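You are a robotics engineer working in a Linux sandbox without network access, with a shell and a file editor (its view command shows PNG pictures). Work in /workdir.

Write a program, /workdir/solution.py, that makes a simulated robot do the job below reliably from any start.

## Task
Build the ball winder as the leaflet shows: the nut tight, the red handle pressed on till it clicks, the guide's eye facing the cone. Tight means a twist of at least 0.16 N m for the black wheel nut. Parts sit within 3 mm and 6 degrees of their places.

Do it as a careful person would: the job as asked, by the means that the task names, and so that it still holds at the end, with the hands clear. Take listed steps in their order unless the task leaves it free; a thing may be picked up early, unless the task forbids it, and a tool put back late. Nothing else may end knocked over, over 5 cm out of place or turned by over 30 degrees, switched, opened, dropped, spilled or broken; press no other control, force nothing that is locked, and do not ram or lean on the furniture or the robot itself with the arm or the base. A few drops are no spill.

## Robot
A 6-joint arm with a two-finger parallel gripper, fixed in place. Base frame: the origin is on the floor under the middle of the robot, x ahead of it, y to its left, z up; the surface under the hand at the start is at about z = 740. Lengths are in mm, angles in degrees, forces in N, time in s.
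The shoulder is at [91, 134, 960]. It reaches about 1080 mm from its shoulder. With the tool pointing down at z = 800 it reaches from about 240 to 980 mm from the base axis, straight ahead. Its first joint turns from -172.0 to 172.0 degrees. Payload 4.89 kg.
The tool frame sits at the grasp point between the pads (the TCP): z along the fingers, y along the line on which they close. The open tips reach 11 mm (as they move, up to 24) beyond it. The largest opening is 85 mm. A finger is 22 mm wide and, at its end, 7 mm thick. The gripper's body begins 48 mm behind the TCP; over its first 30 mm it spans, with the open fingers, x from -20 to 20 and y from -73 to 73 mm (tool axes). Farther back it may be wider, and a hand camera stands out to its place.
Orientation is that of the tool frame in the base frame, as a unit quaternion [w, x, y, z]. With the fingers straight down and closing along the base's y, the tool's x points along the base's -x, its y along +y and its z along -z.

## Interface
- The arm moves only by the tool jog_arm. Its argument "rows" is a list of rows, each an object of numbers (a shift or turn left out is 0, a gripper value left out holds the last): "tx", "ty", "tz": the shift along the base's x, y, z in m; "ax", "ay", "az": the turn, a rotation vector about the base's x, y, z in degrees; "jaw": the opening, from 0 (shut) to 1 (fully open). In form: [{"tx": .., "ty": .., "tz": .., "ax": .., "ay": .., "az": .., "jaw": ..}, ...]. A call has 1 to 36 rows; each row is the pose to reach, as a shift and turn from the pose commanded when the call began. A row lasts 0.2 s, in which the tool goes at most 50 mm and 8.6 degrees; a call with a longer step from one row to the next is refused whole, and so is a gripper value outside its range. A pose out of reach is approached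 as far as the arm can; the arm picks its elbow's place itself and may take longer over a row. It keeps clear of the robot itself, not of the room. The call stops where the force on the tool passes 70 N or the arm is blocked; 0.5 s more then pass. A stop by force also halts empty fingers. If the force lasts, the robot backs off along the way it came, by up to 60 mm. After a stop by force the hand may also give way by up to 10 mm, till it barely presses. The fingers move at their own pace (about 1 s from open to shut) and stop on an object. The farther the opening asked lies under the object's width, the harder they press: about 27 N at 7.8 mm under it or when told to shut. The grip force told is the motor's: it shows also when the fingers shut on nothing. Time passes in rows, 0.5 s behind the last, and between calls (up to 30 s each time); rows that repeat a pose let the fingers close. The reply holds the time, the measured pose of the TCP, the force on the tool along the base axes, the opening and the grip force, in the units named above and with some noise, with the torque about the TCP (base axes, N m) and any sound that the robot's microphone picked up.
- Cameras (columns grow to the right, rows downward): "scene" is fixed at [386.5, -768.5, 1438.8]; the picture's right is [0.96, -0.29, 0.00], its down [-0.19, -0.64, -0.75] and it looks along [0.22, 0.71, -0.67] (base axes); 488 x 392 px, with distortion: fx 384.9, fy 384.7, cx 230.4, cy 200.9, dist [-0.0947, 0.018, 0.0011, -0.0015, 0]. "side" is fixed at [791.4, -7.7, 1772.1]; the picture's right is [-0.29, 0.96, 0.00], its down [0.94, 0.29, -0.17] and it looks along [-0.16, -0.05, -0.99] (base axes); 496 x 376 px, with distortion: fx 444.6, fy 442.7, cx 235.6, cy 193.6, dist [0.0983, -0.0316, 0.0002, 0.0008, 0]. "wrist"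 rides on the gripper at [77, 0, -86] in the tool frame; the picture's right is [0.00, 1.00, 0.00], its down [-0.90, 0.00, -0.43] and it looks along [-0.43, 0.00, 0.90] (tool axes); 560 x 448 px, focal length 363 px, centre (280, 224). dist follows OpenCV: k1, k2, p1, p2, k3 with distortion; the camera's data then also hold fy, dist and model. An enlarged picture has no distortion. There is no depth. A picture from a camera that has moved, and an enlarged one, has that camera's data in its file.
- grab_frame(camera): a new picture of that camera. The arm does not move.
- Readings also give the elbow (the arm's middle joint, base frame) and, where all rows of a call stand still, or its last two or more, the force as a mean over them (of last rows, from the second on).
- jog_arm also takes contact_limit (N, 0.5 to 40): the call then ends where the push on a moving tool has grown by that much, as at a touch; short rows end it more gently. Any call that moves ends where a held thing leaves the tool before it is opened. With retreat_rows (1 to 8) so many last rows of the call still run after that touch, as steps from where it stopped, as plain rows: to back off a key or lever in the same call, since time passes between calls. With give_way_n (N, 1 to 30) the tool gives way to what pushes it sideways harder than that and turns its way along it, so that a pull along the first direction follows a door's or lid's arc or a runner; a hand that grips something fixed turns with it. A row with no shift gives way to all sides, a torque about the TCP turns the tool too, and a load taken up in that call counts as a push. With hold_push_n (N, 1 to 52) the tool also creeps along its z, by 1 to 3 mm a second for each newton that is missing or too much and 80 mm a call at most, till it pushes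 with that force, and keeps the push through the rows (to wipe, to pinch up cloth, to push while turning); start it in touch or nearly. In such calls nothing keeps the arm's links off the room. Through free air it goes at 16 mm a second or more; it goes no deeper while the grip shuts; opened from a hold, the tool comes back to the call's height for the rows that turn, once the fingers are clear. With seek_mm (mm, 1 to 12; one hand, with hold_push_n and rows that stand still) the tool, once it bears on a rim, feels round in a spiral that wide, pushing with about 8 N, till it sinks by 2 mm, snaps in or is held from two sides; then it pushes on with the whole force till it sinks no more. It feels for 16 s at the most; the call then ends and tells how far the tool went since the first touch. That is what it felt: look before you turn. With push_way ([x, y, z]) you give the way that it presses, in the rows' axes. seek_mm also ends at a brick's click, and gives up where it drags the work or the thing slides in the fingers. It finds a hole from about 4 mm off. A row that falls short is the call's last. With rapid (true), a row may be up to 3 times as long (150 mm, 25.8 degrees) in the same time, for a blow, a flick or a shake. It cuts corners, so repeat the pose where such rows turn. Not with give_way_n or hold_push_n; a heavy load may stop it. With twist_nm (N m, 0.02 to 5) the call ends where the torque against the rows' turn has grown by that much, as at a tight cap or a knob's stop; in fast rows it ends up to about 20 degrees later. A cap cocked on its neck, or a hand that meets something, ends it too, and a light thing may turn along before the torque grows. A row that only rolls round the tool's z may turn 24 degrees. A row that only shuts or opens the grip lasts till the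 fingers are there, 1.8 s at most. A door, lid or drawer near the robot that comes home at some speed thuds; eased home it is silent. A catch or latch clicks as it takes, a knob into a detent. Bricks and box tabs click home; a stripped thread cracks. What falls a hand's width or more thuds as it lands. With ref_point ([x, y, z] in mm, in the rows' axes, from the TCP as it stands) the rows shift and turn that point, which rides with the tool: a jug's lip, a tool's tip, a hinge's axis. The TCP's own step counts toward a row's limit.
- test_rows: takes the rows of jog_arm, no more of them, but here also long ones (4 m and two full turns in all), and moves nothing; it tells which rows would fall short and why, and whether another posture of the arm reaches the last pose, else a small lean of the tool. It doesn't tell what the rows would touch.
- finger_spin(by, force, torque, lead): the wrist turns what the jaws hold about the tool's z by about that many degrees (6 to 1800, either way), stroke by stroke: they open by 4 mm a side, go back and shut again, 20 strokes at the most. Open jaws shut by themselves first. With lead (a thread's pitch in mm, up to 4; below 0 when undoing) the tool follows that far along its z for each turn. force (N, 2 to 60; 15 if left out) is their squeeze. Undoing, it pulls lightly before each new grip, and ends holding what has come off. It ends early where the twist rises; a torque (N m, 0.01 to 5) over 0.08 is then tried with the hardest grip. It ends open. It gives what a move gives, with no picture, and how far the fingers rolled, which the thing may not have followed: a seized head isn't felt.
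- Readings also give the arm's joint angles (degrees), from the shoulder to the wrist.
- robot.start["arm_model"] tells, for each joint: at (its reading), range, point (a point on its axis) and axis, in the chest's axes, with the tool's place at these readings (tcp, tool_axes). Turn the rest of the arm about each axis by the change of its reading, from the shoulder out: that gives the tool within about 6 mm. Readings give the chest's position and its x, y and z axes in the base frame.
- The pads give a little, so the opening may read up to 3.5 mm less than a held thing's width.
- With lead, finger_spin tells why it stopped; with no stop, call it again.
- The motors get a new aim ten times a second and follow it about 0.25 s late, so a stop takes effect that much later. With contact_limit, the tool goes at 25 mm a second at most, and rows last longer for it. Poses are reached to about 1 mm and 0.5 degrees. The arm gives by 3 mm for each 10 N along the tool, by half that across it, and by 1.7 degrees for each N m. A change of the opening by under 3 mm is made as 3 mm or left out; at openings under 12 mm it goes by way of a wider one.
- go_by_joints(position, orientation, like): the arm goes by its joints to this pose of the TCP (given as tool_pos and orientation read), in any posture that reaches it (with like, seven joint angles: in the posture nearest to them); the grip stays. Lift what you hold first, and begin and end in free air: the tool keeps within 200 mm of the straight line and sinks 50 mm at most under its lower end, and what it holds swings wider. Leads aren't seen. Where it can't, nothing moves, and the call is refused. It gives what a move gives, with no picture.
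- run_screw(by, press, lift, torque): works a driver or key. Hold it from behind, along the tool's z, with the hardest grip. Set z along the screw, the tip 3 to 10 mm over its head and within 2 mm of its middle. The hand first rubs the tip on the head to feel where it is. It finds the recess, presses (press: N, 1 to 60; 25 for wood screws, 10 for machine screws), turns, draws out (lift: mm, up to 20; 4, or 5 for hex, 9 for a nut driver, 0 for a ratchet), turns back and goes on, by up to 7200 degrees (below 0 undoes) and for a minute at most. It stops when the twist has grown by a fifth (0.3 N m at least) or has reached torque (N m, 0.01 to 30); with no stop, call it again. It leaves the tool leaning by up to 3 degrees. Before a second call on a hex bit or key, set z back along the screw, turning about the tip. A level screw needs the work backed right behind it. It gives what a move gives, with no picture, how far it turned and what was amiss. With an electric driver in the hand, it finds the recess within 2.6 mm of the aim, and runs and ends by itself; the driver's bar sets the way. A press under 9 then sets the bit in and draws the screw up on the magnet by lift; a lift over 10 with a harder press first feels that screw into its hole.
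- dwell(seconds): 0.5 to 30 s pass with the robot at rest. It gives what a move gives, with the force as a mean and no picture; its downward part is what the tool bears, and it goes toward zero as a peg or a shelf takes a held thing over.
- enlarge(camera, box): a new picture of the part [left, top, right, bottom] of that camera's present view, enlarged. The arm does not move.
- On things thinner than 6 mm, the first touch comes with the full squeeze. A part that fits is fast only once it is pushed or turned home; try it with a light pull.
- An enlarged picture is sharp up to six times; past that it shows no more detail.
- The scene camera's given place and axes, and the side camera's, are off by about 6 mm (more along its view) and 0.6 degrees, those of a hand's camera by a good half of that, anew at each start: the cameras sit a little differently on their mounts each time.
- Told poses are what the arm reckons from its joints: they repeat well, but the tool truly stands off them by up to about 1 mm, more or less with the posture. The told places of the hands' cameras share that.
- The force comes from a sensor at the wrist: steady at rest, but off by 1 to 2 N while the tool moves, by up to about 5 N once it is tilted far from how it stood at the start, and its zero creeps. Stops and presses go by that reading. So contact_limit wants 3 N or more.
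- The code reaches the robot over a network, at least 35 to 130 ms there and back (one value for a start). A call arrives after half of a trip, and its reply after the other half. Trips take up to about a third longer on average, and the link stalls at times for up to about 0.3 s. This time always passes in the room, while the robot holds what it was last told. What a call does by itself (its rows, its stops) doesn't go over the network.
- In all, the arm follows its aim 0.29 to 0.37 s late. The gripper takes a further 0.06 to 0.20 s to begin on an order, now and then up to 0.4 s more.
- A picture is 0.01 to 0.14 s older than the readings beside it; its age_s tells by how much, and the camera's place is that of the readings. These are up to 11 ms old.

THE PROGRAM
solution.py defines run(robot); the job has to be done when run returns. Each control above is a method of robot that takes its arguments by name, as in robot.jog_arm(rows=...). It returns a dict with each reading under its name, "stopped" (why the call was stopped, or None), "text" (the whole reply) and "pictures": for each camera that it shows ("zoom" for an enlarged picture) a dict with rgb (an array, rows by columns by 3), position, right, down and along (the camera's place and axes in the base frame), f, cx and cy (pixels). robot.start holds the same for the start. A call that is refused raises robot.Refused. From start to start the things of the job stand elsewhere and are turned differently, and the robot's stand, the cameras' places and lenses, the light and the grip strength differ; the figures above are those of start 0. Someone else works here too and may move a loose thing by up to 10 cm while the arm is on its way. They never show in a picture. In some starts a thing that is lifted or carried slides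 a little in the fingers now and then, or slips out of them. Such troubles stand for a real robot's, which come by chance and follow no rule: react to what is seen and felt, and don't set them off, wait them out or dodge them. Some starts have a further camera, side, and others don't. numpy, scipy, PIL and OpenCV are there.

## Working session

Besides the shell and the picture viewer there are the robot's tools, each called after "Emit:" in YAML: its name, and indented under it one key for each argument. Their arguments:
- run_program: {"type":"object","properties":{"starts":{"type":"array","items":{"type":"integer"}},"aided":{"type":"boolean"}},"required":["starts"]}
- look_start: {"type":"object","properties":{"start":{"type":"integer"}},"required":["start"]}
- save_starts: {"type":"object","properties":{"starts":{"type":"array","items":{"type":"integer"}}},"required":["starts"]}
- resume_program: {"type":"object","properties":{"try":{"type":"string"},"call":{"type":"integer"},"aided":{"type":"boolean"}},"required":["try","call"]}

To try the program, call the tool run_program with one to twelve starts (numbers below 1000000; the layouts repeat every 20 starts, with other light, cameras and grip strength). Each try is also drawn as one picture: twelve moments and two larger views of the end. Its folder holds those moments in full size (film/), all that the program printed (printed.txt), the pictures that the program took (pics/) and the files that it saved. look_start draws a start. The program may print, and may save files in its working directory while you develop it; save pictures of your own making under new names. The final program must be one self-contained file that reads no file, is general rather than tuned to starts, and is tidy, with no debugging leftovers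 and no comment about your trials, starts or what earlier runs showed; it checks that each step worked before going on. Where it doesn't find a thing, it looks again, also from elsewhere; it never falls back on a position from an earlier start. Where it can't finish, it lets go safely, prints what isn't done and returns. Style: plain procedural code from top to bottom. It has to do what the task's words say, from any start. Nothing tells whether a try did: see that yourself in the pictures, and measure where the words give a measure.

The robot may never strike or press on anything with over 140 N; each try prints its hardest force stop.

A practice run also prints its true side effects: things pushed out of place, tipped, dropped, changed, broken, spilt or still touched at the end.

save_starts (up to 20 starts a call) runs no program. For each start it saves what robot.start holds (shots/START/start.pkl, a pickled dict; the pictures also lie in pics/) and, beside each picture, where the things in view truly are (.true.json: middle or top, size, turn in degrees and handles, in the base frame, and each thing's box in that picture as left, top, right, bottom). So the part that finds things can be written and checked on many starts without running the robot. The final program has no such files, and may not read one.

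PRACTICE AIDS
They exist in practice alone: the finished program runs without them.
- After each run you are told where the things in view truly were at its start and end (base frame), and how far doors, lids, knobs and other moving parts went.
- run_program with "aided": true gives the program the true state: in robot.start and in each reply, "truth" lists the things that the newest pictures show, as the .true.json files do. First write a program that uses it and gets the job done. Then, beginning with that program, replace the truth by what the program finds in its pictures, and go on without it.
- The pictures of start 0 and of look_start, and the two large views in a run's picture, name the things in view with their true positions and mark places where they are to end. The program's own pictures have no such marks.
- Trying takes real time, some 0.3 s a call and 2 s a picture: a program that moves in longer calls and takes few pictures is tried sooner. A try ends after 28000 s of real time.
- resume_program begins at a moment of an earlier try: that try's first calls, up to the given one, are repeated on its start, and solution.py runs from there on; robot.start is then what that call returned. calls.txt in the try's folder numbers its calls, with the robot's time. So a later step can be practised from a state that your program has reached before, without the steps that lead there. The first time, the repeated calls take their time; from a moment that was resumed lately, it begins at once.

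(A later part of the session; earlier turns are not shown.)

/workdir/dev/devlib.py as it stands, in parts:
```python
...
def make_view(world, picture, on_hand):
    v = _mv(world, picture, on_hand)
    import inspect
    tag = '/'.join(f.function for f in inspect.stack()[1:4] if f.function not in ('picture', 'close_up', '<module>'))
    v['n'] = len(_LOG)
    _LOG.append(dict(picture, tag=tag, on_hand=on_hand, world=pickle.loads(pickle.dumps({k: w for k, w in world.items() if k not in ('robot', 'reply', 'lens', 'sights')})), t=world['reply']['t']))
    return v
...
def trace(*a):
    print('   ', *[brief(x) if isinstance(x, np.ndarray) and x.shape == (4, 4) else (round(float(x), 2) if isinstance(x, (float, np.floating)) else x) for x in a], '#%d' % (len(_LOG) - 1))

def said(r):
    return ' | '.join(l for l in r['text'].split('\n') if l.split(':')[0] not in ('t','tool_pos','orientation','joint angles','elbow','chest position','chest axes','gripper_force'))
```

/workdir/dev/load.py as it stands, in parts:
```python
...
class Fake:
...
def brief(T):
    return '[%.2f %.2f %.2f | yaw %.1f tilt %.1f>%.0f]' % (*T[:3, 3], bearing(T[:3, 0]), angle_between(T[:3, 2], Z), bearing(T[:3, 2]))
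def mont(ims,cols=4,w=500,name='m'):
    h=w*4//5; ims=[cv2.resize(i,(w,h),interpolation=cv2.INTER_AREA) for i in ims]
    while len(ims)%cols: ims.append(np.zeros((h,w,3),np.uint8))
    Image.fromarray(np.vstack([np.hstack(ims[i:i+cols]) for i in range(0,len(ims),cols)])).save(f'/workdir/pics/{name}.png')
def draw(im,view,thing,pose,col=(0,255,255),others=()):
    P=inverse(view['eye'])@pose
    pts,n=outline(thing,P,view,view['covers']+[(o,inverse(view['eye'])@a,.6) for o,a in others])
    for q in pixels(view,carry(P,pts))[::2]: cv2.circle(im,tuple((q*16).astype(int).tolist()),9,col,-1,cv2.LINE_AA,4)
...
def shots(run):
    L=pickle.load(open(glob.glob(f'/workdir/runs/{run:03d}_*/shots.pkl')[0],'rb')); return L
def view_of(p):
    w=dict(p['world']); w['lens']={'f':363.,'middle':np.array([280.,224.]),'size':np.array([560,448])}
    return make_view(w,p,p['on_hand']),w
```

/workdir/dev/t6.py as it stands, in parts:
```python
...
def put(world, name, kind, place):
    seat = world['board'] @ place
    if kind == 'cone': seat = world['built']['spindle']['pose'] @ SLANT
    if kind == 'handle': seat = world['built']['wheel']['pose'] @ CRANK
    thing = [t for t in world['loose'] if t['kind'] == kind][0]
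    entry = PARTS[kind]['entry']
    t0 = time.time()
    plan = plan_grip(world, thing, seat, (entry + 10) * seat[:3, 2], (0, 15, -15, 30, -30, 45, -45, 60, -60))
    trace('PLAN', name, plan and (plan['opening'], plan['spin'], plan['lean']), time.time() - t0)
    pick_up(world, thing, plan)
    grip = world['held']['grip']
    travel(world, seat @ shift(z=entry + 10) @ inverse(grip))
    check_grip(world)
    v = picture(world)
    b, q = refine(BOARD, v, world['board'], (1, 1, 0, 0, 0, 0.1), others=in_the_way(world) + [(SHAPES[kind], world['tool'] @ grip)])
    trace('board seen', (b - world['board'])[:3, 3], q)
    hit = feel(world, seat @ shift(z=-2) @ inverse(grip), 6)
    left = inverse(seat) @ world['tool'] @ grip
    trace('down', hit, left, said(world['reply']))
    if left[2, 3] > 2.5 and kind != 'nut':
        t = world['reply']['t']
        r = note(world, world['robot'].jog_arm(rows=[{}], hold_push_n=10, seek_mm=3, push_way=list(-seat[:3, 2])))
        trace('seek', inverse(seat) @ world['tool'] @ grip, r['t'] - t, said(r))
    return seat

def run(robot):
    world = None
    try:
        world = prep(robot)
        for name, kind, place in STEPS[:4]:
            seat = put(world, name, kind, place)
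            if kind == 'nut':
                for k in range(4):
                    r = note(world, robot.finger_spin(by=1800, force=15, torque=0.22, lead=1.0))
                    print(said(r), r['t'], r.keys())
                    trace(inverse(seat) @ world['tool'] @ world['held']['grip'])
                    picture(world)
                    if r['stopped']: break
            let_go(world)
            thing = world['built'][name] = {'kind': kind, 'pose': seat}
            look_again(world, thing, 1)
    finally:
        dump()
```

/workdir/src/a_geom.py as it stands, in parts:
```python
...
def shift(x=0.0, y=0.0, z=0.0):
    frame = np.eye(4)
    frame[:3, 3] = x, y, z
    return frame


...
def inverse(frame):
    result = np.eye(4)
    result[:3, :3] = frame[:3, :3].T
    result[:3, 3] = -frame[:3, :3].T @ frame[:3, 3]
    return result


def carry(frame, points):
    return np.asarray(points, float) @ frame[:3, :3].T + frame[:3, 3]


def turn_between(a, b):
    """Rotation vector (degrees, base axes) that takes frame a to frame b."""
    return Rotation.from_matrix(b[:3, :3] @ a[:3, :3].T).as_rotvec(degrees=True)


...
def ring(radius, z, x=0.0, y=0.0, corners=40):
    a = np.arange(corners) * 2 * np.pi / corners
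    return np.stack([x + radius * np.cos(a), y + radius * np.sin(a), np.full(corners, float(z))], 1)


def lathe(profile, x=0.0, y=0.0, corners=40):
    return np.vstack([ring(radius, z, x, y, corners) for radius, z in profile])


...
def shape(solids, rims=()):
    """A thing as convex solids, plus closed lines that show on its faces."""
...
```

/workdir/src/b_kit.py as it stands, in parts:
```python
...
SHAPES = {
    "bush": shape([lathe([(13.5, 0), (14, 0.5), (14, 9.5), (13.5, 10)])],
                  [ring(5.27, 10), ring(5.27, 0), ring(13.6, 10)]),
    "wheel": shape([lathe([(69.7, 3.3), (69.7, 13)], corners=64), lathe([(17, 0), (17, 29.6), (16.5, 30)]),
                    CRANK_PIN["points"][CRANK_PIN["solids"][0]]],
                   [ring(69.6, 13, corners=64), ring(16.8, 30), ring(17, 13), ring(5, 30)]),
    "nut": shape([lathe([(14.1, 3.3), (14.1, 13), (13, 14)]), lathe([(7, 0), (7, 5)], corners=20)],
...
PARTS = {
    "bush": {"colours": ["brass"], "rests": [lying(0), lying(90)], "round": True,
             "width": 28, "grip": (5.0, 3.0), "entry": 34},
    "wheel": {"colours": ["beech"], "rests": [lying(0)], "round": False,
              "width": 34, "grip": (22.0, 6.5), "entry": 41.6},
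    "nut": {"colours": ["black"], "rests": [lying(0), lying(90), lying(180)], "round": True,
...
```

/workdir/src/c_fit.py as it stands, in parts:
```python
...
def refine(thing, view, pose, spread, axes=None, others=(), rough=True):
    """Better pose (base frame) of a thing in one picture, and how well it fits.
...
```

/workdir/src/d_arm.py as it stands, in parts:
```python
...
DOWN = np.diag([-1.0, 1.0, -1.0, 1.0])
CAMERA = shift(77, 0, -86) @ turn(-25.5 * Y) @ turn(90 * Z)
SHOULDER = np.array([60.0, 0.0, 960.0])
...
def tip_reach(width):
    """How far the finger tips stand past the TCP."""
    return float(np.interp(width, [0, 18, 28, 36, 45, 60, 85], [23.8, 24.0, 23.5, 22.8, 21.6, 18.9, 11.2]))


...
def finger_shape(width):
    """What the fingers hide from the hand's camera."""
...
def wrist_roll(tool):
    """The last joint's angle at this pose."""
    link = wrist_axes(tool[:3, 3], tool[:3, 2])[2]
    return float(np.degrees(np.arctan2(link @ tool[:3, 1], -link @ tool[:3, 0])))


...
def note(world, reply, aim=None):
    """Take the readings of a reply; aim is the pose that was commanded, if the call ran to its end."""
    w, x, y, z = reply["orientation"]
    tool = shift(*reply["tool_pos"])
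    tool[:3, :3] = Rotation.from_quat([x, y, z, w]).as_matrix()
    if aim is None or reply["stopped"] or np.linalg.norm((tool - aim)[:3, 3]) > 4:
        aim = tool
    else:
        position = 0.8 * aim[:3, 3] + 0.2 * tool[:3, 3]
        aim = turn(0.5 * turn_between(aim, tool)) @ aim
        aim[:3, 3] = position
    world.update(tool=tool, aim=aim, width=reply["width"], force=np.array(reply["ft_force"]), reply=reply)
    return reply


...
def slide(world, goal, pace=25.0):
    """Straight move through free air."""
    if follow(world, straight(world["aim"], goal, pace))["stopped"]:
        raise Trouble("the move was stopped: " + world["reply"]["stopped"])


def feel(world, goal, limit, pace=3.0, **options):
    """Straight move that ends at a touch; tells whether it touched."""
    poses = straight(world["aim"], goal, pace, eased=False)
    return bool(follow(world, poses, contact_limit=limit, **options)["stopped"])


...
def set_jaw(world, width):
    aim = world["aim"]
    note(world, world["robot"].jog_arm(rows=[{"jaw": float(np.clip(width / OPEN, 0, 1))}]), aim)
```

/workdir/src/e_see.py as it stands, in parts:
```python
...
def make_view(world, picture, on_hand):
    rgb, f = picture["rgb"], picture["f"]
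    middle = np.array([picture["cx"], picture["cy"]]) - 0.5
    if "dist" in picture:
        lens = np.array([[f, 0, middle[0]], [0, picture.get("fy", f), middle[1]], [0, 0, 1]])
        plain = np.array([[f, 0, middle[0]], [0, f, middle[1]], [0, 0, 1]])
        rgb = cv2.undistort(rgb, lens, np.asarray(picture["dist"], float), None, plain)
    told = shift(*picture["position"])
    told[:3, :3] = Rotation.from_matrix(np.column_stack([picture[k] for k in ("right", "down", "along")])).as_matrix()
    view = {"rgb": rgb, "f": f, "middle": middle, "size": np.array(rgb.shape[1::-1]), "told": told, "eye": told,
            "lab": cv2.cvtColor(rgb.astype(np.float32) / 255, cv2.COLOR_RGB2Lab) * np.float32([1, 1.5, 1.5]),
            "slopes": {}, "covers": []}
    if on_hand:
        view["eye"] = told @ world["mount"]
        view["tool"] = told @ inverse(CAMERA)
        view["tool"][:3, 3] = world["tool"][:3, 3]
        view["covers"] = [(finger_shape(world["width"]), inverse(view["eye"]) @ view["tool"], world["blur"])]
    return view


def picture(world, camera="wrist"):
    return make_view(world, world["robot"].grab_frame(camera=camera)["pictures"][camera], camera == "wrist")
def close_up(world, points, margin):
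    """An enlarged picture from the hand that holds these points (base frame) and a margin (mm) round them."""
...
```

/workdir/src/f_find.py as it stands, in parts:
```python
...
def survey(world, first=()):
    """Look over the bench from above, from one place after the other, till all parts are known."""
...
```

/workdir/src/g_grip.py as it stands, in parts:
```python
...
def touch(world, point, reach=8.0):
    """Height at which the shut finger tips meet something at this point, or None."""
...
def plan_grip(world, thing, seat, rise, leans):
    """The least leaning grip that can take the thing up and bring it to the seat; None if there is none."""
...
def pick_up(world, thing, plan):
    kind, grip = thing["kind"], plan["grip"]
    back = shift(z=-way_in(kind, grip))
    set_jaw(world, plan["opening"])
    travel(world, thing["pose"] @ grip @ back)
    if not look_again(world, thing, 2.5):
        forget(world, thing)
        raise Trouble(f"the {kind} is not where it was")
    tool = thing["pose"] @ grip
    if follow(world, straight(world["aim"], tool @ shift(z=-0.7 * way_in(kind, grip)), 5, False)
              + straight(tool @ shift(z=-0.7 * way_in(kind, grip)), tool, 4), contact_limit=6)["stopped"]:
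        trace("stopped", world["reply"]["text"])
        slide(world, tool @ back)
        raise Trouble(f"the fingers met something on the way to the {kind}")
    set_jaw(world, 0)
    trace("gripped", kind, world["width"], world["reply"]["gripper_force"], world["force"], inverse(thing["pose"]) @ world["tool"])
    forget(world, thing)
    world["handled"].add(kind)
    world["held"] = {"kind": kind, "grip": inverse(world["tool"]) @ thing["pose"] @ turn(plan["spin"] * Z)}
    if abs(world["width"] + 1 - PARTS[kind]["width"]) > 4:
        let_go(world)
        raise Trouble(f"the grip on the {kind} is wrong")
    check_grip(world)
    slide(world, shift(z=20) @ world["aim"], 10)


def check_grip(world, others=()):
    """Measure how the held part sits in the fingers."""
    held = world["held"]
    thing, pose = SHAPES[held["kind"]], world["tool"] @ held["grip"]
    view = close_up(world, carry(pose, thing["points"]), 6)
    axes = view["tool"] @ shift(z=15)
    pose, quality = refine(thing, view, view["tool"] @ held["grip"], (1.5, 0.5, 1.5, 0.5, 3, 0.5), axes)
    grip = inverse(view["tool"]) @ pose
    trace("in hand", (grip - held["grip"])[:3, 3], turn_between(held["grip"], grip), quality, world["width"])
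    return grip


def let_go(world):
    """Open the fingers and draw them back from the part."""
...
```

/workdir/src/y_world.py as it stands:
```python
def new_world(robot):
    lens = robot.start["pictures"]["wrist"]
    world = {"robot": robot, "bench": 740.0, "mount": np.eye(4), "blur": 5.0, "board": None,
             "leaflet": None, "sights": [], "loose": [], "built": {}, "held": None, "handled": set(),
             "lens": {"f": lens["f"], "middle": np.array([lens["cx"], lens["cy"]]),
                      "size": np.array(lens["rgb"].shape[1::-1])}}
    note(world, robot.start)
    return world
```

```bash
cd /workdir; cat $(ls -d runs/*/ | tail -1)printed.txt | cut -c1-700
```

```text
    calibration [ 1.85 -3.72  5.45  0.05 -0.03 -0.04 -4.21  1.57 -0.01] 0.98 4 #6
    board [736.06 -65.08 758.00 | yaw -0.1 tilt 0.0>-44] leaflet [902.74 -13.89 740.00 | yaw 4.9 tilt 0.0>-44] #6
    examined wheel 0.71 0.71 [717.88 -283.10 740.00 | yaw -76.6 tilt 0.0>90] #8
    examined cone 0.62 0.74 [776.06 205.15 740.00 | yaw 0.0 tilt 0.0>-78] #9
    examined spindle 0.72 0.72 [694.22 194.63 740.00 | yaw -47.0 tilt 0.0>-44] #10
    examined nut 0.65 0.83 [547.34 -131.07 740.00 | yaw 0.0 tilt 0.0>6] #11
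    examined bush 0.72 0.9 [580.07 59.98 740.00 | yaw -0.0 tilt 0.0>-40] #12
    examined guide 0.49 0.7 [566.50 -361.59 740.00 | yaw 34.1 tilt 0.0>139] #14
    examined offcut 0.79 0.99 [695.72 -454.81 740.00 | yaw -0.1 tilt 0.0>18] #15
    examined handle 0.78 1.0 [485.61 -425.22 751.03 | yaw -5.7 tilt 88.0>-6] #16
    examined bush 0.87 0.86 [584.89 -23.07 740.00 | yaw -0.0 tilt 0.0>97] #17
    touch 758.7 [0.7 0.  2.1] #17
    calibration [ 1.23 -2.5   4.71  0.2   0.07 -0.05 -0.3   0.18  0.01] 0.97 8 #21
    bench 740.7 [] #21
    PLAN spindle's bush (43, 0, 0) 0.33 #21
    look again bush [-0.24 -0.29 -0.  ] [579.82 59.69 740.70 | yaw -0.0 tilt 0.0>-13] 0.92 0.94 #22
    gripped bush 27.6 26.6 [-0.2 -0.2  3. ] [0.38 0.61 25.70 | yaw 165.2 tilt 179.7>-161] #22
    in hand [0.15 1.48 0.21] [-0.05  0.48  0.  ] 1.0 27.6 #23
    in hand [-0.71  1.35  0.77] [-0.12 -2.67 -0.  ] 1.0 27.6 #24
    board seen [ 0.24 -0.01 -0.  ] 0.74 #25
    down True [-0.26 -0.71 32.50 | yaw 0.1 tilt 0.0>-4] ft_force: [0.6, -1.1, 0.5] | moment: [0.09, 0.13, 0.0] | width: 27.6 | joints allow a turn about the tool's z of: [170.0, -170.0] | stopped in row 7: the force on the tool changed by as much as was asked; the commanded pose now lies on the row's line, as far along as the tool got #25
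    seek [-0.04 -0.85 -1.30 | yaw 0.1 tilt 0.3>-97] 4.0 ft_force: [0.7, 0.1, 2.0] | mean force: [0.17, -0.95, 4.15] | moment: [-0.03, 0.11, 0.03] | width: 27.6 | joints allow a turn about the tool's z of: [170.0, -170.0] | the tool went since the first touch: [0.0, -0.4, -33.5] | stopped in row 1: it sank and bears again, or is held from two sides; the commanded pose is now the measured one #25
    look again bush [ 0.1   0.69 -0.  ] [735.89 -30.61 758.70 | yaw -0.1 tilt 0.0>-8] 0.8 0.69 #26
    PLAN wheel's bush (43, 0, 0) 0.29 #26
    look again bush [-0.19  0.4  -0.  ] [584.70 -22.67 740.70 | yaw -0.0 tilt 0.0>60] 0.93 0.94 #27
    gripped bush 27.9 26.8 [0.8 0.6 1.3] [-0.10 -0.23 26.10 | yaw 165.1 tilt 179.7>83] #27
    in hand [-0.02  0.67  0.21] [-0.01  0.51  0.01] 1.0 27.9 #28
    in hand [-1.01  0.57  0.84] [-0.04 -2.56  0.  ] 1.0 27.9 #29
    board seen [ 0.5  -0.33 -0.  ] 0.69 #30
    down False [0.31 -0.57 0.00 | yaw 0.2 tilt 0.0>-180] ft_force: [-1.2, 0.5, 4.5] | moment: [-0.03, 0.04, 0.02] | width: 27.9 | joints allow a turn about the tool's z of: [180.0, -160.0] #30
    look again bush [ 0.63  0.02 -0.  ] [736.32 -120.09 758.70 | yaw -0.1 tilt 0.0>-13] 0.77 0.68 #31
    PLAN wheel (49, 0, 0) 0.28 #31
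    look again wheel [-0.42 -0.59 -0.  ] [717.46 -283.69 740.70 | yaw -76.5 tilt 0.0>65] 0.79 0.71 #32
    gripped wheel 34.1 26.7 [ 0.1 -0.2  0.8] [0.02 0.03 38.20 | yaw -135.1 tilt 179.9>151] #32
    in hand [0.3  0.97 0.89] [-0.05 -0.16 -0.02] 0.84 34.1 #33
    in hand [0.35 1.27 0.87] [-0.21 -0.1  -0.04] 0.78 34.1 #34
    board seen [ 0.13 -0.27  0.  ] 0.99 #35
    down True [0.47 0.31 29.70 | yaw 0.0 tilt 0.2>-161] ft_force: [-1.2, -0.7, -0.5] | moment: [-0.05, 0.03, 0.01] | width: 34.1 | joints allow a turn about the tool's z of: [150.0, -200.0] | stopped in row 10: the force on the tool changed by as much as was asked; the commanded pose now lies on the row's line, as far along as the tool got #35
    seek [0.80 -0.16 -1.30 | yaw 0.0 tilt 0.1>-112] 4.0 ft_force: [0.3, -0.1, 1.4] | mean force: [-0.66, -0.78, 3.06] | moment: [-0.01, 0.11, 0.01] | width: 34.1 | joints allow a turn about the tool's z of: [150.0, -190.0] | the tool went since the first touch: [-0.4, -0.6, -31.0] | stopped in row 1: it sank and bears again, or is held from two sides; the commanded pose is now the measured one #35
    look again wheel [ 0.22  0.34 -0.  ] [735.91 -119.76 768.70 | yaw -90.5 tilt 0.0>-53] 0.69 0.72 #36
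    PLAN nut (43, -15, 0) 0.34 #36
    look again nut [0. 0. 0.] [547.34 -131.07 740.70 | yaw 0.0 tilt 0.0>6] 0.0 0.0 #37
Traceback (most recent call last):
  File "solution.py", line 1199, in run
    seat = put(world, name, kind, place)
  File "solution.py", line 1178, in put
    pick_up(world, thing, plan)
    ~~~~~~~^^^^^^^^^^^^^^^^^^^^
  File "solution.py", line 1087, in pick_up
    raise Trouble(f"the {kind} is not where it was")
<run_path>.Trouble: the nut is not where it was
```

```bash
cd /workdir; cat > dev/o2.py <<'E'
exec(open('/workdir/dev/load.py').read())
L=pickle.load(open(f'/workdir/runs/010_start0/shots.pkl','rb'))
ims=[]
for n in (23,24,33,34):
    v,w=view_of(L[n]); h=w['held']; th=SHAPES[h['kind']]
    axes=v['tool']@shift(z=15)
    p,q=refine(th,v,v['tool']@h['grip'],(1.5,1.5,1.5,.5,3,.5),axes)
    print(n,brief(inverse(v['tool'])@p),q)
    im=cv2.resize(v['rgb'],None,fx=1.7,fy=1.7,interpolation=cv2.INTER_CUBIC); v2=dict(v,f=v['f']*1.7,middle=(v['middle']+.5)*1.7-.5,size=v['size']*1.7)
    draw(im,v2,th,p); ims.append(im)
mont(ims,2,952)
E
python3 dev/o2.py
```

```text
23 [0.29 0.87 25.88 | yaw 165.2 tilt 179.7>-154] 1.0
24 [-0.54 0.76 26.40 | yaw 165.2 tilt 177.2>-3] 1.0
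33 [0.32 0.93 39.09 | yaw -135.1 tilt 179.8>38] 0.8511530398322851
34 [0.37 1.25 39.07 | yaw -135.1 tilt 179.9>13] 0.7987421383647799
```

View /workdir/pics/m.png

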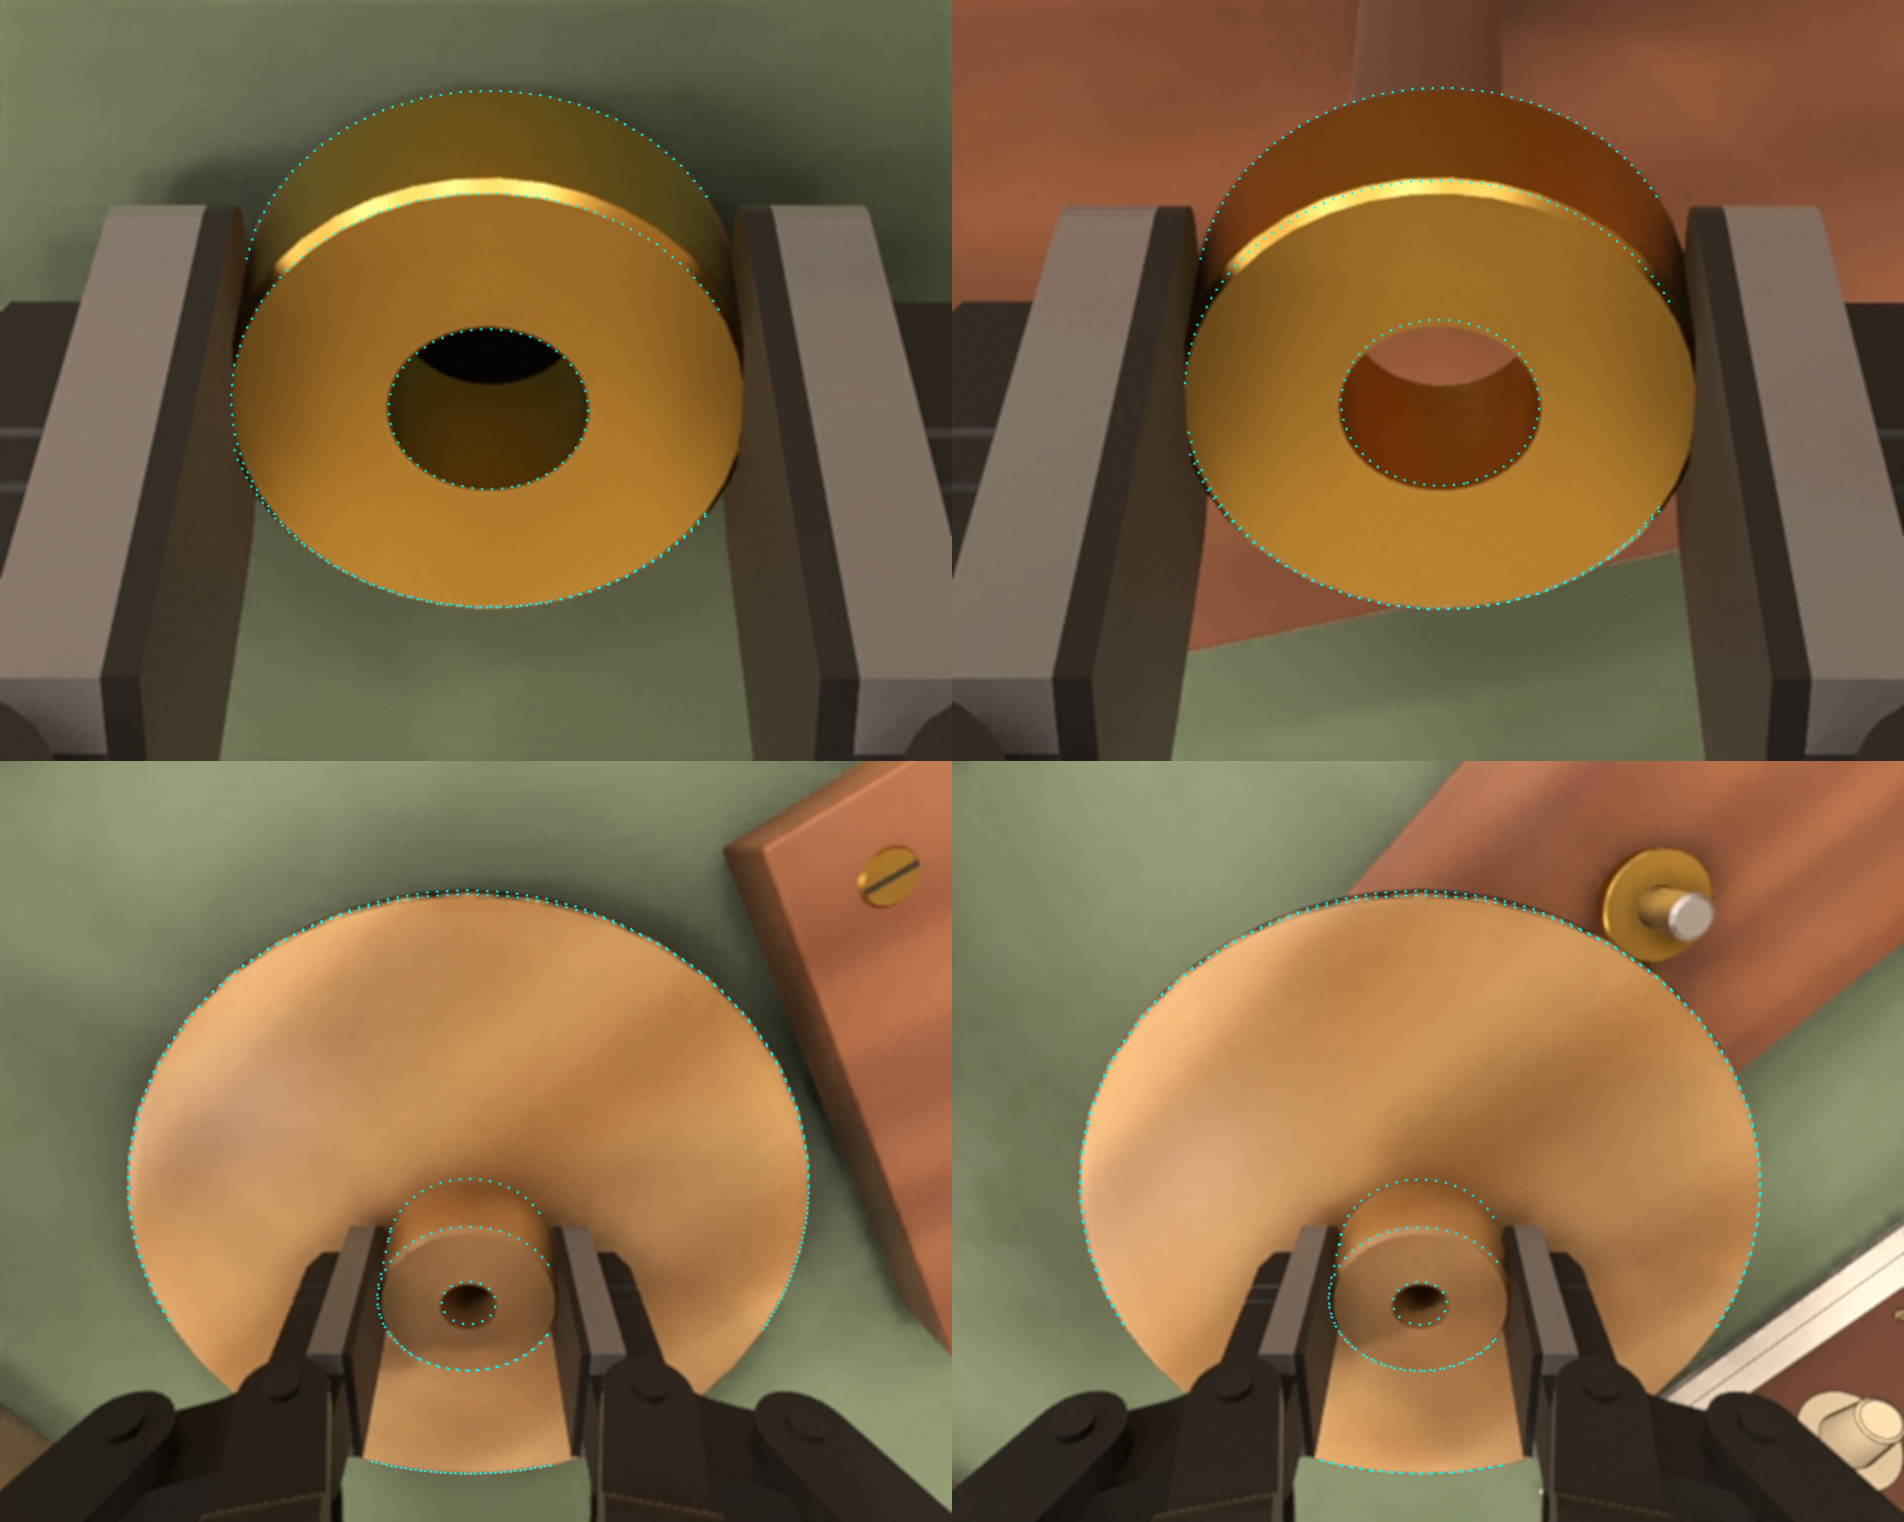

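```bash
cd /workdir; cat > dev/o3.py <<'E'
exec(open('/workdir/dev/load.py').read())
np.set_printoptions(precision=3)
R=[]
for s in range(20):
    d=pickle.load(open(f'shots/{s}/start.pkl','rb')); w=new_world(Fake(d))
    v=make_view(w,d['pictures']['wrist'],True); T=inverse(w['tool'])@v['told']
    R.append([*T[:3,3],*turn_between(CAMERA,T),v['f']])
print(np.array(R)); print(np.mean(R,0))
L=pickle.load(open(f'/workdir/runs/010_start0/shots.pkl','rb')); R=[]
for p in L[2:]:
    v,w=view_of(p); T=inverse(w['tool'])@v['told']; R.append([*T[:3,3],*turn_between(CAMERA,T)])
print(np.mean(R,0),np.std(R,0)); print(np.array(R)[-16:]); print({k:v for k,v in L[-1].items() if k not in('rgb','world')})
E
python3 dev/o3.py
```

```text
[[ 75.626   0.6   -87.251  -0.019   0.013  -0.007 363.3  ]
 [ 77.9     0.8   -87.     -0.124   0.019   0.042 363.3  ]
 [ 78.026  -0.169 -87.357  -0.009  -0.013  -0.033 363.3  ]
 [ 77.9    -0.2   -86.9     0.031   0.027  -0.032 363.3  ]
 [ 77.1    -1.1   -86.7    -0.011  -0.014  -0.017 363.3  ]
 [ 76.373  -0.353 -86.547   0.074  -0.096  -0.125 363.3  ]
 [ 75.5    -0.8   -86.1     0.016  -0.05   -0.006 363.3  ]
 [ 76.2     0.6   -87.2    -0.069   0.07    0.036 363.3  ]
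 [ 76.726  -0.948 -86.951  -0.155   0.09    0.071 363.3  ]
 [ 76.7     1.2   -86.8     0.029  -0.03    0.031 363.3  ]
 [ 76.5    -1.274 -86.998  -0.066  -0.012  -0.029 363.3  ]
 [ 76.1    -0.6   -87.1     0.028   0.065  -0.045 363.3  ]
 [ 75.9    -0.8   -87.     -0.032  -0.094  -0.166 363.3  ]
 [ 75.849   0.4   -86.997  -0.043   0.005   0.006 363.3  ]
 [ 77.7    -0.3   -86.7    -0.026  -0.012   0.004 363.3  ]
 [ 76.799   0.754 -86.7    -0.048  -0.022   0.142 363.3  ]
 [ 77.8     0.204 -87.      0.027   0.016   0.011 363.3  ]
 [ 78.2     0.1   -86.6     0.023   0.014  -0.031 363.3  ]
 [ 77.974   0.8   -86.744  -0.058   0.031  -0.091 363.3  ]
 [ 77.198   0.854 -86.8    -0.013   0.009   0.039 363.3  ]]
[ 76.904  -0.012 -86.872  -0.022   0.001  -0.01  363.3  ]
[ 76.888   0.629 -86.883  -0.019   0.005   0.012] [1.152 0.625 0.387 0.036 0.044 0.05 ]
[[ 75.683   1.005 -87.123   0.045  -0.046  -0.039]
 [ 76.139   0.93  -87.121   0.002  -0.038   0.054]
 [ 75.991   0.791 -87.344  -0.054  -0.035   0.08 ]
 [ 75.894   0.818 -87.245  -0.043  -0.043   0.08 ]
 [ 75.841   1.237 -87.357   0.006   0.044   0.027]
 [ 75.701   0.774 -87.343  -0.034   0.06   -0.07 ]
 [ 75.898   0.787 -86.938   0.05   -0.04   -0.045]
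 [ 75.649   0.829 -87.157  -0.003  -0.03    0.08 ]
 [ 75.649   0.829 -87.157  -0.003  -0.03    0.08 ]
 [ 75.681   0.817 -87.058  -0.01   -0.011   0.044]
 [ 76.032   1.06  -87.111  -0.071  -0.079  -0.047]
 [ 76.205   0.897 -86.857   0.002   0.027  -0.049]
 [ 76.418   1.321 -86.879  -0.012  -0.001  -0.02 ]
 [ 76.347   1.25  -86.879  -0.01   -0.003  -0.019]
 [ 76.402   1.156 -87.181  -0.074   0.087  -0.037]
 [ 76.291   1.151 -87.405   0.036  -0.031   0.027]]
{'position': array([482.3, -92.2, 879.4]), 'right': array([0.503, 0.864, 0.002]), 'down': array([ 0.779, -0.454,  0.432]), 'along': array([ 0.374, -0.216, -0.902]), 'f': 1498.3, 'cx': 296.1, 'cy': 57.8, 'age_s': 0.101, 'tag': 'look_again/pick_up', 'on_hand': True, 't': 143.0}
```

```bash
cd /workdir; cat > dev/o3.py <<'E'
exec(open('/workdir/dev/load.py').read())
np.set_printoptions(precision=2)
L=pickle.load(open(f'/workdir/runs/010_start0/shots.pkl','rb')); last=None
for n,p in enumerate(L):
    if not p['on_hand']: continue
    v,w=view_of(p); R=(v['told']@inverse(CAMERA))[:3,:3]
    d=v['told'][:3,3]-w['tool'][:3,3]-R@[77,0,-86.9]
    print(n,p['t'],w['tool'][:3,3],round(wrist_roll(w['tool'])),'d',d,'aim',(w['aim']-w['tool'])[:3,3])
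E
python3 dev/o3.py
```

```text
2 2.9 [ 666.9  -46.7 1164.3] -15 d [ 0.99  0.6  -0.01] aim [-0.   -0.16  0.19]
3 2.9 [ 666.9  -46.7 1164.3] -15 d [ 0.99  0.7  -0.01] aim [-0.   -0.16  0.19]
4 6.9 [696.7 -72.2 924.4] -13 d [1.42 0.46 0.28] aim [ 0.17 -0.16  0.26]
5 11.3 [ 747.1 -120.   924.8] -120 d [1.47 0.63 0.23] aim [ 0.21  0.31 -0.06]
6 19.2 [755.6 -36.  924.8] 96 d [1.02 0.24 0.09] aim [-0.03  0.09 -0.06]
7 21.9 [ 719.3  -93.6 1149.6] 91 d [1.41 1.06 0.29] aim [ 0.42  0.32 -0.3 ]
8 21.9 [ 719.3  -93.6 1149.6] 91 d [1.48 1.15 0.1 ] aim [ 0.42  0.32 -0.3 ]
9 21.9 [ 719.3  -93.6 1149.6] 91 d [1.46 1.13 0.01] aim [ 0.42  0.32 -0.3 ]
10 21.9 [ 719.3  -93.6 1149.6] 91 d [1.46 1.13 0.01] aim [ 0.42  0.32 -0.3 ]
11 21.9 [ 719.3  -93.6 1149.6] 91 d [1.47 1.13 0.01] aim [ 0.42  0.32 -0.3 ]
12 21.9 [ 719.3  -93.6 1149.6] 91 d [1.47 1.13 0.01] aim [ 0.42  0.32 -0.3 ]
13 28.6 [ 712.5 -387.8 1149.1] 86 d [1.28 0.57 0.17] aim [ 0.15 -0.19  0.1 ]
14 28.6 [ 712.5 -387.8 1149.1] 86 d [1.29 0.71 0.18] aim [ 0.15 -0.19  0.1 ]
15 28.6 [ 712.5 -387.8 1149.1] 86 d [1.31 0.71 0.18] aim [ 0.15 -0.19  0.1 ]
16 28.6 [ 712.5 -387.8 1149.1] 86 d [1.31 0.71 0.18] aim [ 0.15 -0.19  0.1 ]
17 28.6 [ 712.5 -387.8 1149.1] 86 d [1.3  0.71 0.18] aim [ 0.15 -0.19  0.1 ]
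18 49.2 [737.4 -73.3 839.6] 113 d [1.31 0.52 0.21] aim [0.29 0.18 0.06]
19 52.4 [735.2 -72.5 839.7] 53 d [0.98 0.51 0.05] aim [-0.03 -0.07 -0.02]
20 57.2 [734.5 -77.3 840.1] -67 d [ 1.14  0.64 -0.05] aim [-0.14  0.17 -0.34]
21 60.4 [736.7 -77.9 839.7] -128 d [1.2  0.95 0.22] aim [ 0.18  0.26 -0.02]
22 68.4 [580.5  60.2 788.4] 7 d [1.6  0.6  0.28] aim [-0.35 -0.17 -0.16]
23 72.8 [580.2  60.3 766.4] 7 d [1.11 0.59 0.27] aim [-0.24 -0.39 -0.11]
24 78.1 [735.9 -30.7 828.2] 1 d [1.23 0.46 0.48] aim [0.21 0.   0.16]
25 78.1 [735.9 -30.7 828.2] 1 d [1.34 0.44 0.39] aim [0.21 0.   0.16]
26 87.2 [736.8 -32.1 805.3] 1 d [1.36 0.87 0.4 ] aim [-0.5   0.24 -0.27]
27 93.0 [585.1 -23.1 788.3] -2 d [1.4  0.58 0.36] aim [-0.17  0.02 -0.08]
28 97.2 [584.6 -22.9 766.8] -3 d [1.32 0.45 0.09] aim [ 0.07  0.11 -0.4 ]
29 103.3 [ 735.6 -120.3  828.6] -6 d [1.54 0.33 0.3 ] aim [-0.01 -0.03  0.16]
30 103.3 [ 735.6 -120.3  828.6] -6 d [1.54 0.33 0.3 ] aim [-0.01 -0.03  0.16]
31 110.8 [ 735.2 -120.3  804.3] -7 d [1.49 0.4  0.18] aim [ 0.39 -0.28  0.58]
32 116.9 [ 717.8 -282.9  807. ] -3 d [1.57 0.48 0.32] aim [ 0.06 -0.16  0.54]
33 121.3 [ 717.5 -283.7  778.9] -3 d [ 1.14  0.42 -0.08] aim [-0.02  0.03  0.14]
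34 127.3 [ 735.8 -120.1  858.2] 24 d [ 1.38  0.55 -0.02] aim [-0.06 -0.02  0.24]
35 127.3 [ 735.8 -120.1  858.2] 24 d [ 1.38  0.44 -0.01] aim [-0.06 -0.02  0.24]
36 137.2 [ 735.2 -121.   833.8] 24 d [1.26 0.6  0.17] aim [0.18 0.06 0.49]
37 143.0 [ 547.9 -131.4  792.1] 0 d [1.18 0.54 0.55] aim [-0.45  0.27  0.08]
```

```bash
cd /workdir; python3 - <<'E'
s=open('src/d_arm.py').read()
s=s.replace("CAMERA = shift(77, 0, -86) @","CAMERA = shift(77, 0, -86.9) @")
s=s.replace('''    tool = shift(*reply["tool_pos"])''','''    tool = shift(*reply["tool_pos"] + world["offset"])''')
open('src/d_arm.py','w').write(s)
s=open('src/e_see.py').read()
s=s.replace('''        view["eye"] = told @ world["mount"]
        view["tool"] = told @ inverse(CAMERA)
        view["tool"][:3, 3] = world["tool"][:3, 3]
        view["covers"] = [(finger_shape(world["width"]), inverse(view["eye"]) @ view["tool"], world["blur"])]
''','''        view["eye"] = told @ world["mount"]
        view["covers"] = [(finger_shape(world["width"]), inverse(CAMERA @ world["mount"]), world["blur"])]
        # The camera's told places are the frame of work; the arm's readings are brought into line with them.
        tool = told @ inverse(CAMERA)
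        world["looks"] += 1
        change = (tool - world["tool"])[:3, 3] * max(1 / world["looks"], 0.15)
        world.update(tool=tool, aim=shift(*change) @ world["aim"], offset=world["offset"] + change)
''')
open('src/e_see.py','w').write(s)
s=open('src/y_world.py').read()
s=s.replace('''"sights": [],''','''"offset": np.zeros(3), "looks": 0, "sights": [],''')
open('src/y_world.py','w').write(s)
s=open('src/b_kit.py').read()
s=s.replace('''    "bush": shape([lathe([(13.5, 0), (14, 0.5), (14, 9.5), (13.5, 10)])],
                  [ring(5.27, 10), ring(5.27, 0), ring(13.6, 10)]),''','''    "bush": shape([lathe([(13.5, 0), (14, 0.5), (14, 9.5), (13.5, 10)])], [ring(5.27, 10), ring(5.27, 0)]),''')
s=s.replace('''lathe([(17, 0), (17, 29.6), (16.5, 30)]),''','''lathe([(17, 0), (17, 29), (16, 30)]),''').replace('''ring(16.8, 30), ring(17, 13), ring(5, 30)]''','''ring(5.2, 30)]''')
open('src/b_kit.py','w').write(s)
s=open('src/g_grip.py').read()
s=s.replace('''    held = world["held"]
    thing, pose = SHAPES[held["kind"]], world["tool"] @ held["grip"]
    view = close_up(world, carry(pose, thing["points"]), 6)
    axes = view["tool"] @ shift(z=15)
    pose, quality = refine(thing, view, view["tool"] @ held["grip"], (1.5, 0.5, 1.5, 0.5, 3, 0.5), axes)
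    grip = inverse(view["tool"]) @ pose
''','''    held = world["held"]
    thing = SHAPES[held["kind"]]
    view = close_up(world, carry(world["tool"] @ held["grip"], thing["points"]), 6)
    pose, quality = refine(thing, view, world["tool"] @ held["grip"], (1.5, 1, 1.5, 0.5, 2, 0.5), world["tool"] @ shift(z=15))
    grip = inverse(world["tool"]) @ pose
''')
open('src/g_grip.py','w').write(s)
s=open('dev/t6.py').read()
a=s.index("    thing = [t for t"); b=s.index("    grip = world['held']['grip']")
s=s[:a]+'''    entry = PARTS[kind]['entry']
    for attempt in range(3):
        thing = [t for t in world['loose'] if t['kind'] == kind][0]
        t0 = time.time()
        plan = plan_grip(world, thing, seat, (entry + 10) * seat[:3, 2], (0, 15, -15, 30, -30, 45, -45, 60, -60))
        trace('PLAN', name, plan and (plan['opening'], plan['spin'], plan['lean']), time.time() - t0)
        try:
            pick_up(world, thing, plan); break
        except Trouble as e:
            trace('TROUBLE', e)
            survey(world, [thing['pose'][:3, 3]])
'''+s[b:]
s=s.replace("STEPS[:4]","STEPS")
s=s.replace('''            let_go(world)
''','''            if kind == 'handle':
                r = note(world, robot.jog_arm(rows=[{}]*5, hold_push_n=12, push_way=[0,0,-1]))
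                trace('push', inverse(seat) @ world['tool'] @ world['held']['grip'], said(r), r.keys())
            let_go(world)
            if kind == 'handle':
                top = carry(seat, [0, 0, 54])
                world['built'][name] = {'kind': kind, 'pose': seat}
                h = touch(world, top)
                trace('top', h - seat[2, 3])
                slide(world, shift(z=-20) @ world['aim'])
                for lim in (10, 20, 30, 40):
                    feel(world, shift(z=-25) @ world['aim'], lim, pace=1.5)
                    trace('press', lim, world['tool'][2, 3] - tip_reach(0) - seat[2, 3], said(world['reply']))
                slide(world, shift(z=40) @ world['aim'])
                set_jaw(world, 60)
''')
open('dev/t6.py','w').write(s)
E
dev/build.sh dev/t6.py; cat > dev/last.sh <<'E'
#!/bin/bash
cd /workdir; n=$(ls runs | tail -1 | cut -d_ -f1); for d in runs/${n}_*${1}; do echo "== $d"; sed -e 's/ | joints allow a turn about the tool.s z of: \[[^]]*\]//' -e 's/; the commanded pose[^#]*/ /' $d/printed.txt | cut -c1-${2:-420}; done
E
chmod +x dev/last.sh
```

```text
(no output)
```

Emit:
run_program:
  starts: [0]

```text
start 0: the program crashed; ended at 396 s after 136 calls; force stops 0; side effects: none; picture: runs/011_start0/film.png
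truly, at the start (base frame, mm): brass bush middle [578.0, 59.0, 745.0], turned 63.0 degrees; brass bush middle [583.0, -23.0, 745.0], turned -66.0 degrees; drive wheel middle [716.0, -284.0, 758.0], turned -77.0 degrees; slanted spindle head middle [692.0, 194.0, 776.0], turned 133.0 degrees; winding cone middle [774.0, 204.0, 783.0], turned -100.0 degrees; yarn guide middle [565.0, -362.0, 796.0], turned 37.0 degrees; black wheel nut middle [545.0, -132.0, 747.0], turned -123.0 degrees; red crank handle middle [509.0, -428.0, 752.0], turned -106.0 degrees; ball winder leaflet middle [991.0, -3.0, 873.0], turned -85.0 degrees
truly, at the end (base frame, mm): brass bush middle [734.0, -31.0, 763.0], turned 63.0 degrees; brass bush middle [734.0, -120.0, 763.0], turned -63.0 degrees; drive wheel middle [734.0, -120.0, 786.0], turned -90.0 degrees; slanted spindle head middle [734.0, -32.0, 804.0], turned -90.0 degrees; winding cone middle [734.0, -17.0, 850.0], turned -101.0 degrees; yarn guide middle [565.0, -362.0, 796.0], turned 37.0 degrees; black wheel nut middle [734.0, -120.0, 806.0], turned -98.0 degrees; red crank handle middle [509.0, -428.0, 752.0], turned -106.0 degrees; ball winder leaflet middle [991.0, -3.0, 873.0], turned -85.0 degrees
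 'moment', 'width', 'gripper_force', 'joint angles', 'elbow', 'chest position', 'chest axes', 'fingers rolled', 'strokes', 'pictures'])
    [0.10 -0.42 0.99 | yaw -5.2 tilt 0.8>144] #45
    look again nut [-0.01  0.31  0.  ] [735.75 -119.81 799.74 | yaw -0.2 tilt 0.0>-114] 0.84 0.0 #47
    PLAN spindle (50.5, 0, 0) 0.25 #47
    look again spindle [-0.64 -0.18 -0.  ] [693.83 194.70 740.44 | yaw -46.9 tilt 0.0>-133] 0.86 0.64 #48
    gripped spindle 36.0 26.7 [0.5 0.  1.1] [0.24 -0.02 39.66 | yaw -180.0 tilt 179.9>-67] #48
    in hand [-0.4  -0.08  1.22] [-0.12  0.66  0.07] 0.96 36.0 #49
    in hand [-0.36 -0.06  1.24] [-0.1   0.8   0.04] 0.88 36.0 #50
    board seen [-0.23  0.38 -0.  ] 0.99 #51
    down True [0.10 -0.04 0.41 | yaw 0.0 tilt 0.1>154] ft_force: [0.6, 0.4, 2.0] | moment: [-0.07, 0.1, 0.01] | width: 36.0 | joints allow a turn about the tool's z of: [280.0, -70.0] | stopped in row 13: the force on the tool changed by as much as was asked; the commanded pose now lies on the row's line, as far along as the tool got #51
    look again spindle [0.08 0.04 0.  ] [736.14 -31.28 768.44 | yaw 90.0 tilt 0.0>-179] 0.87 0.26 #52
    PLAN cone (49, -270, 0) 0.3 #52
    look again cone [-0.18 -1.05  0.  ] [776.16 204.34 740.44 | yaw -0.0 tilt 0.0>-49] 0.81 0.76 #53
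    gripped cone 34.5 26.9 [1.2 0.4 0.6] [0.03 -0.37 57.55 | yaw 179.9 tilt 179.9>-90] #53
    in hand [ 1.06 -0.41 -1.13] [-0.16 -0.67  0.02] 0.75 34.5 #54
    in hand [ 1.22 -0.4  -1.03] [-0.07  0.59  0.03] 0.75 34.5 #55
    board seen [-0.1  -0.28 -0.  ] 0.79 #56
    down False [-0.36 -0.19 0.01 | yaw 0.0 tilt 0.3>156] ft_force: [0.8, 1.8, 4.3] | moment: [-0.08, 0.14, -0.03] | width: 34.5 | joints allow a turn about the tool's z of: [180.0, -170.0] #56
    look again cone [-0.53  0.1   0.  ] [735.53 -31.21 810.44 | yaw 89.8 tilt 20.0>90] 0.9 0.44 #57
    PLAN handle None 0.54 #57
Traceback (most recent call last):
  File "solution.py", line 1205, in run
    seat = put(world, name, kind, place)
  File "solution.py", line 1181, in put
    pick_up(world, thing, plan); break
    ~~~~~~~^^^^^^^^^^^^^^^^^^^^
  File "solution.py", line 1083, in pick_up
    kind, grip = thing["kind"], plan["grip"]
                                ~~~~^^^^^^^^
TypeError: 'NoneType' object is not subscriptable
```

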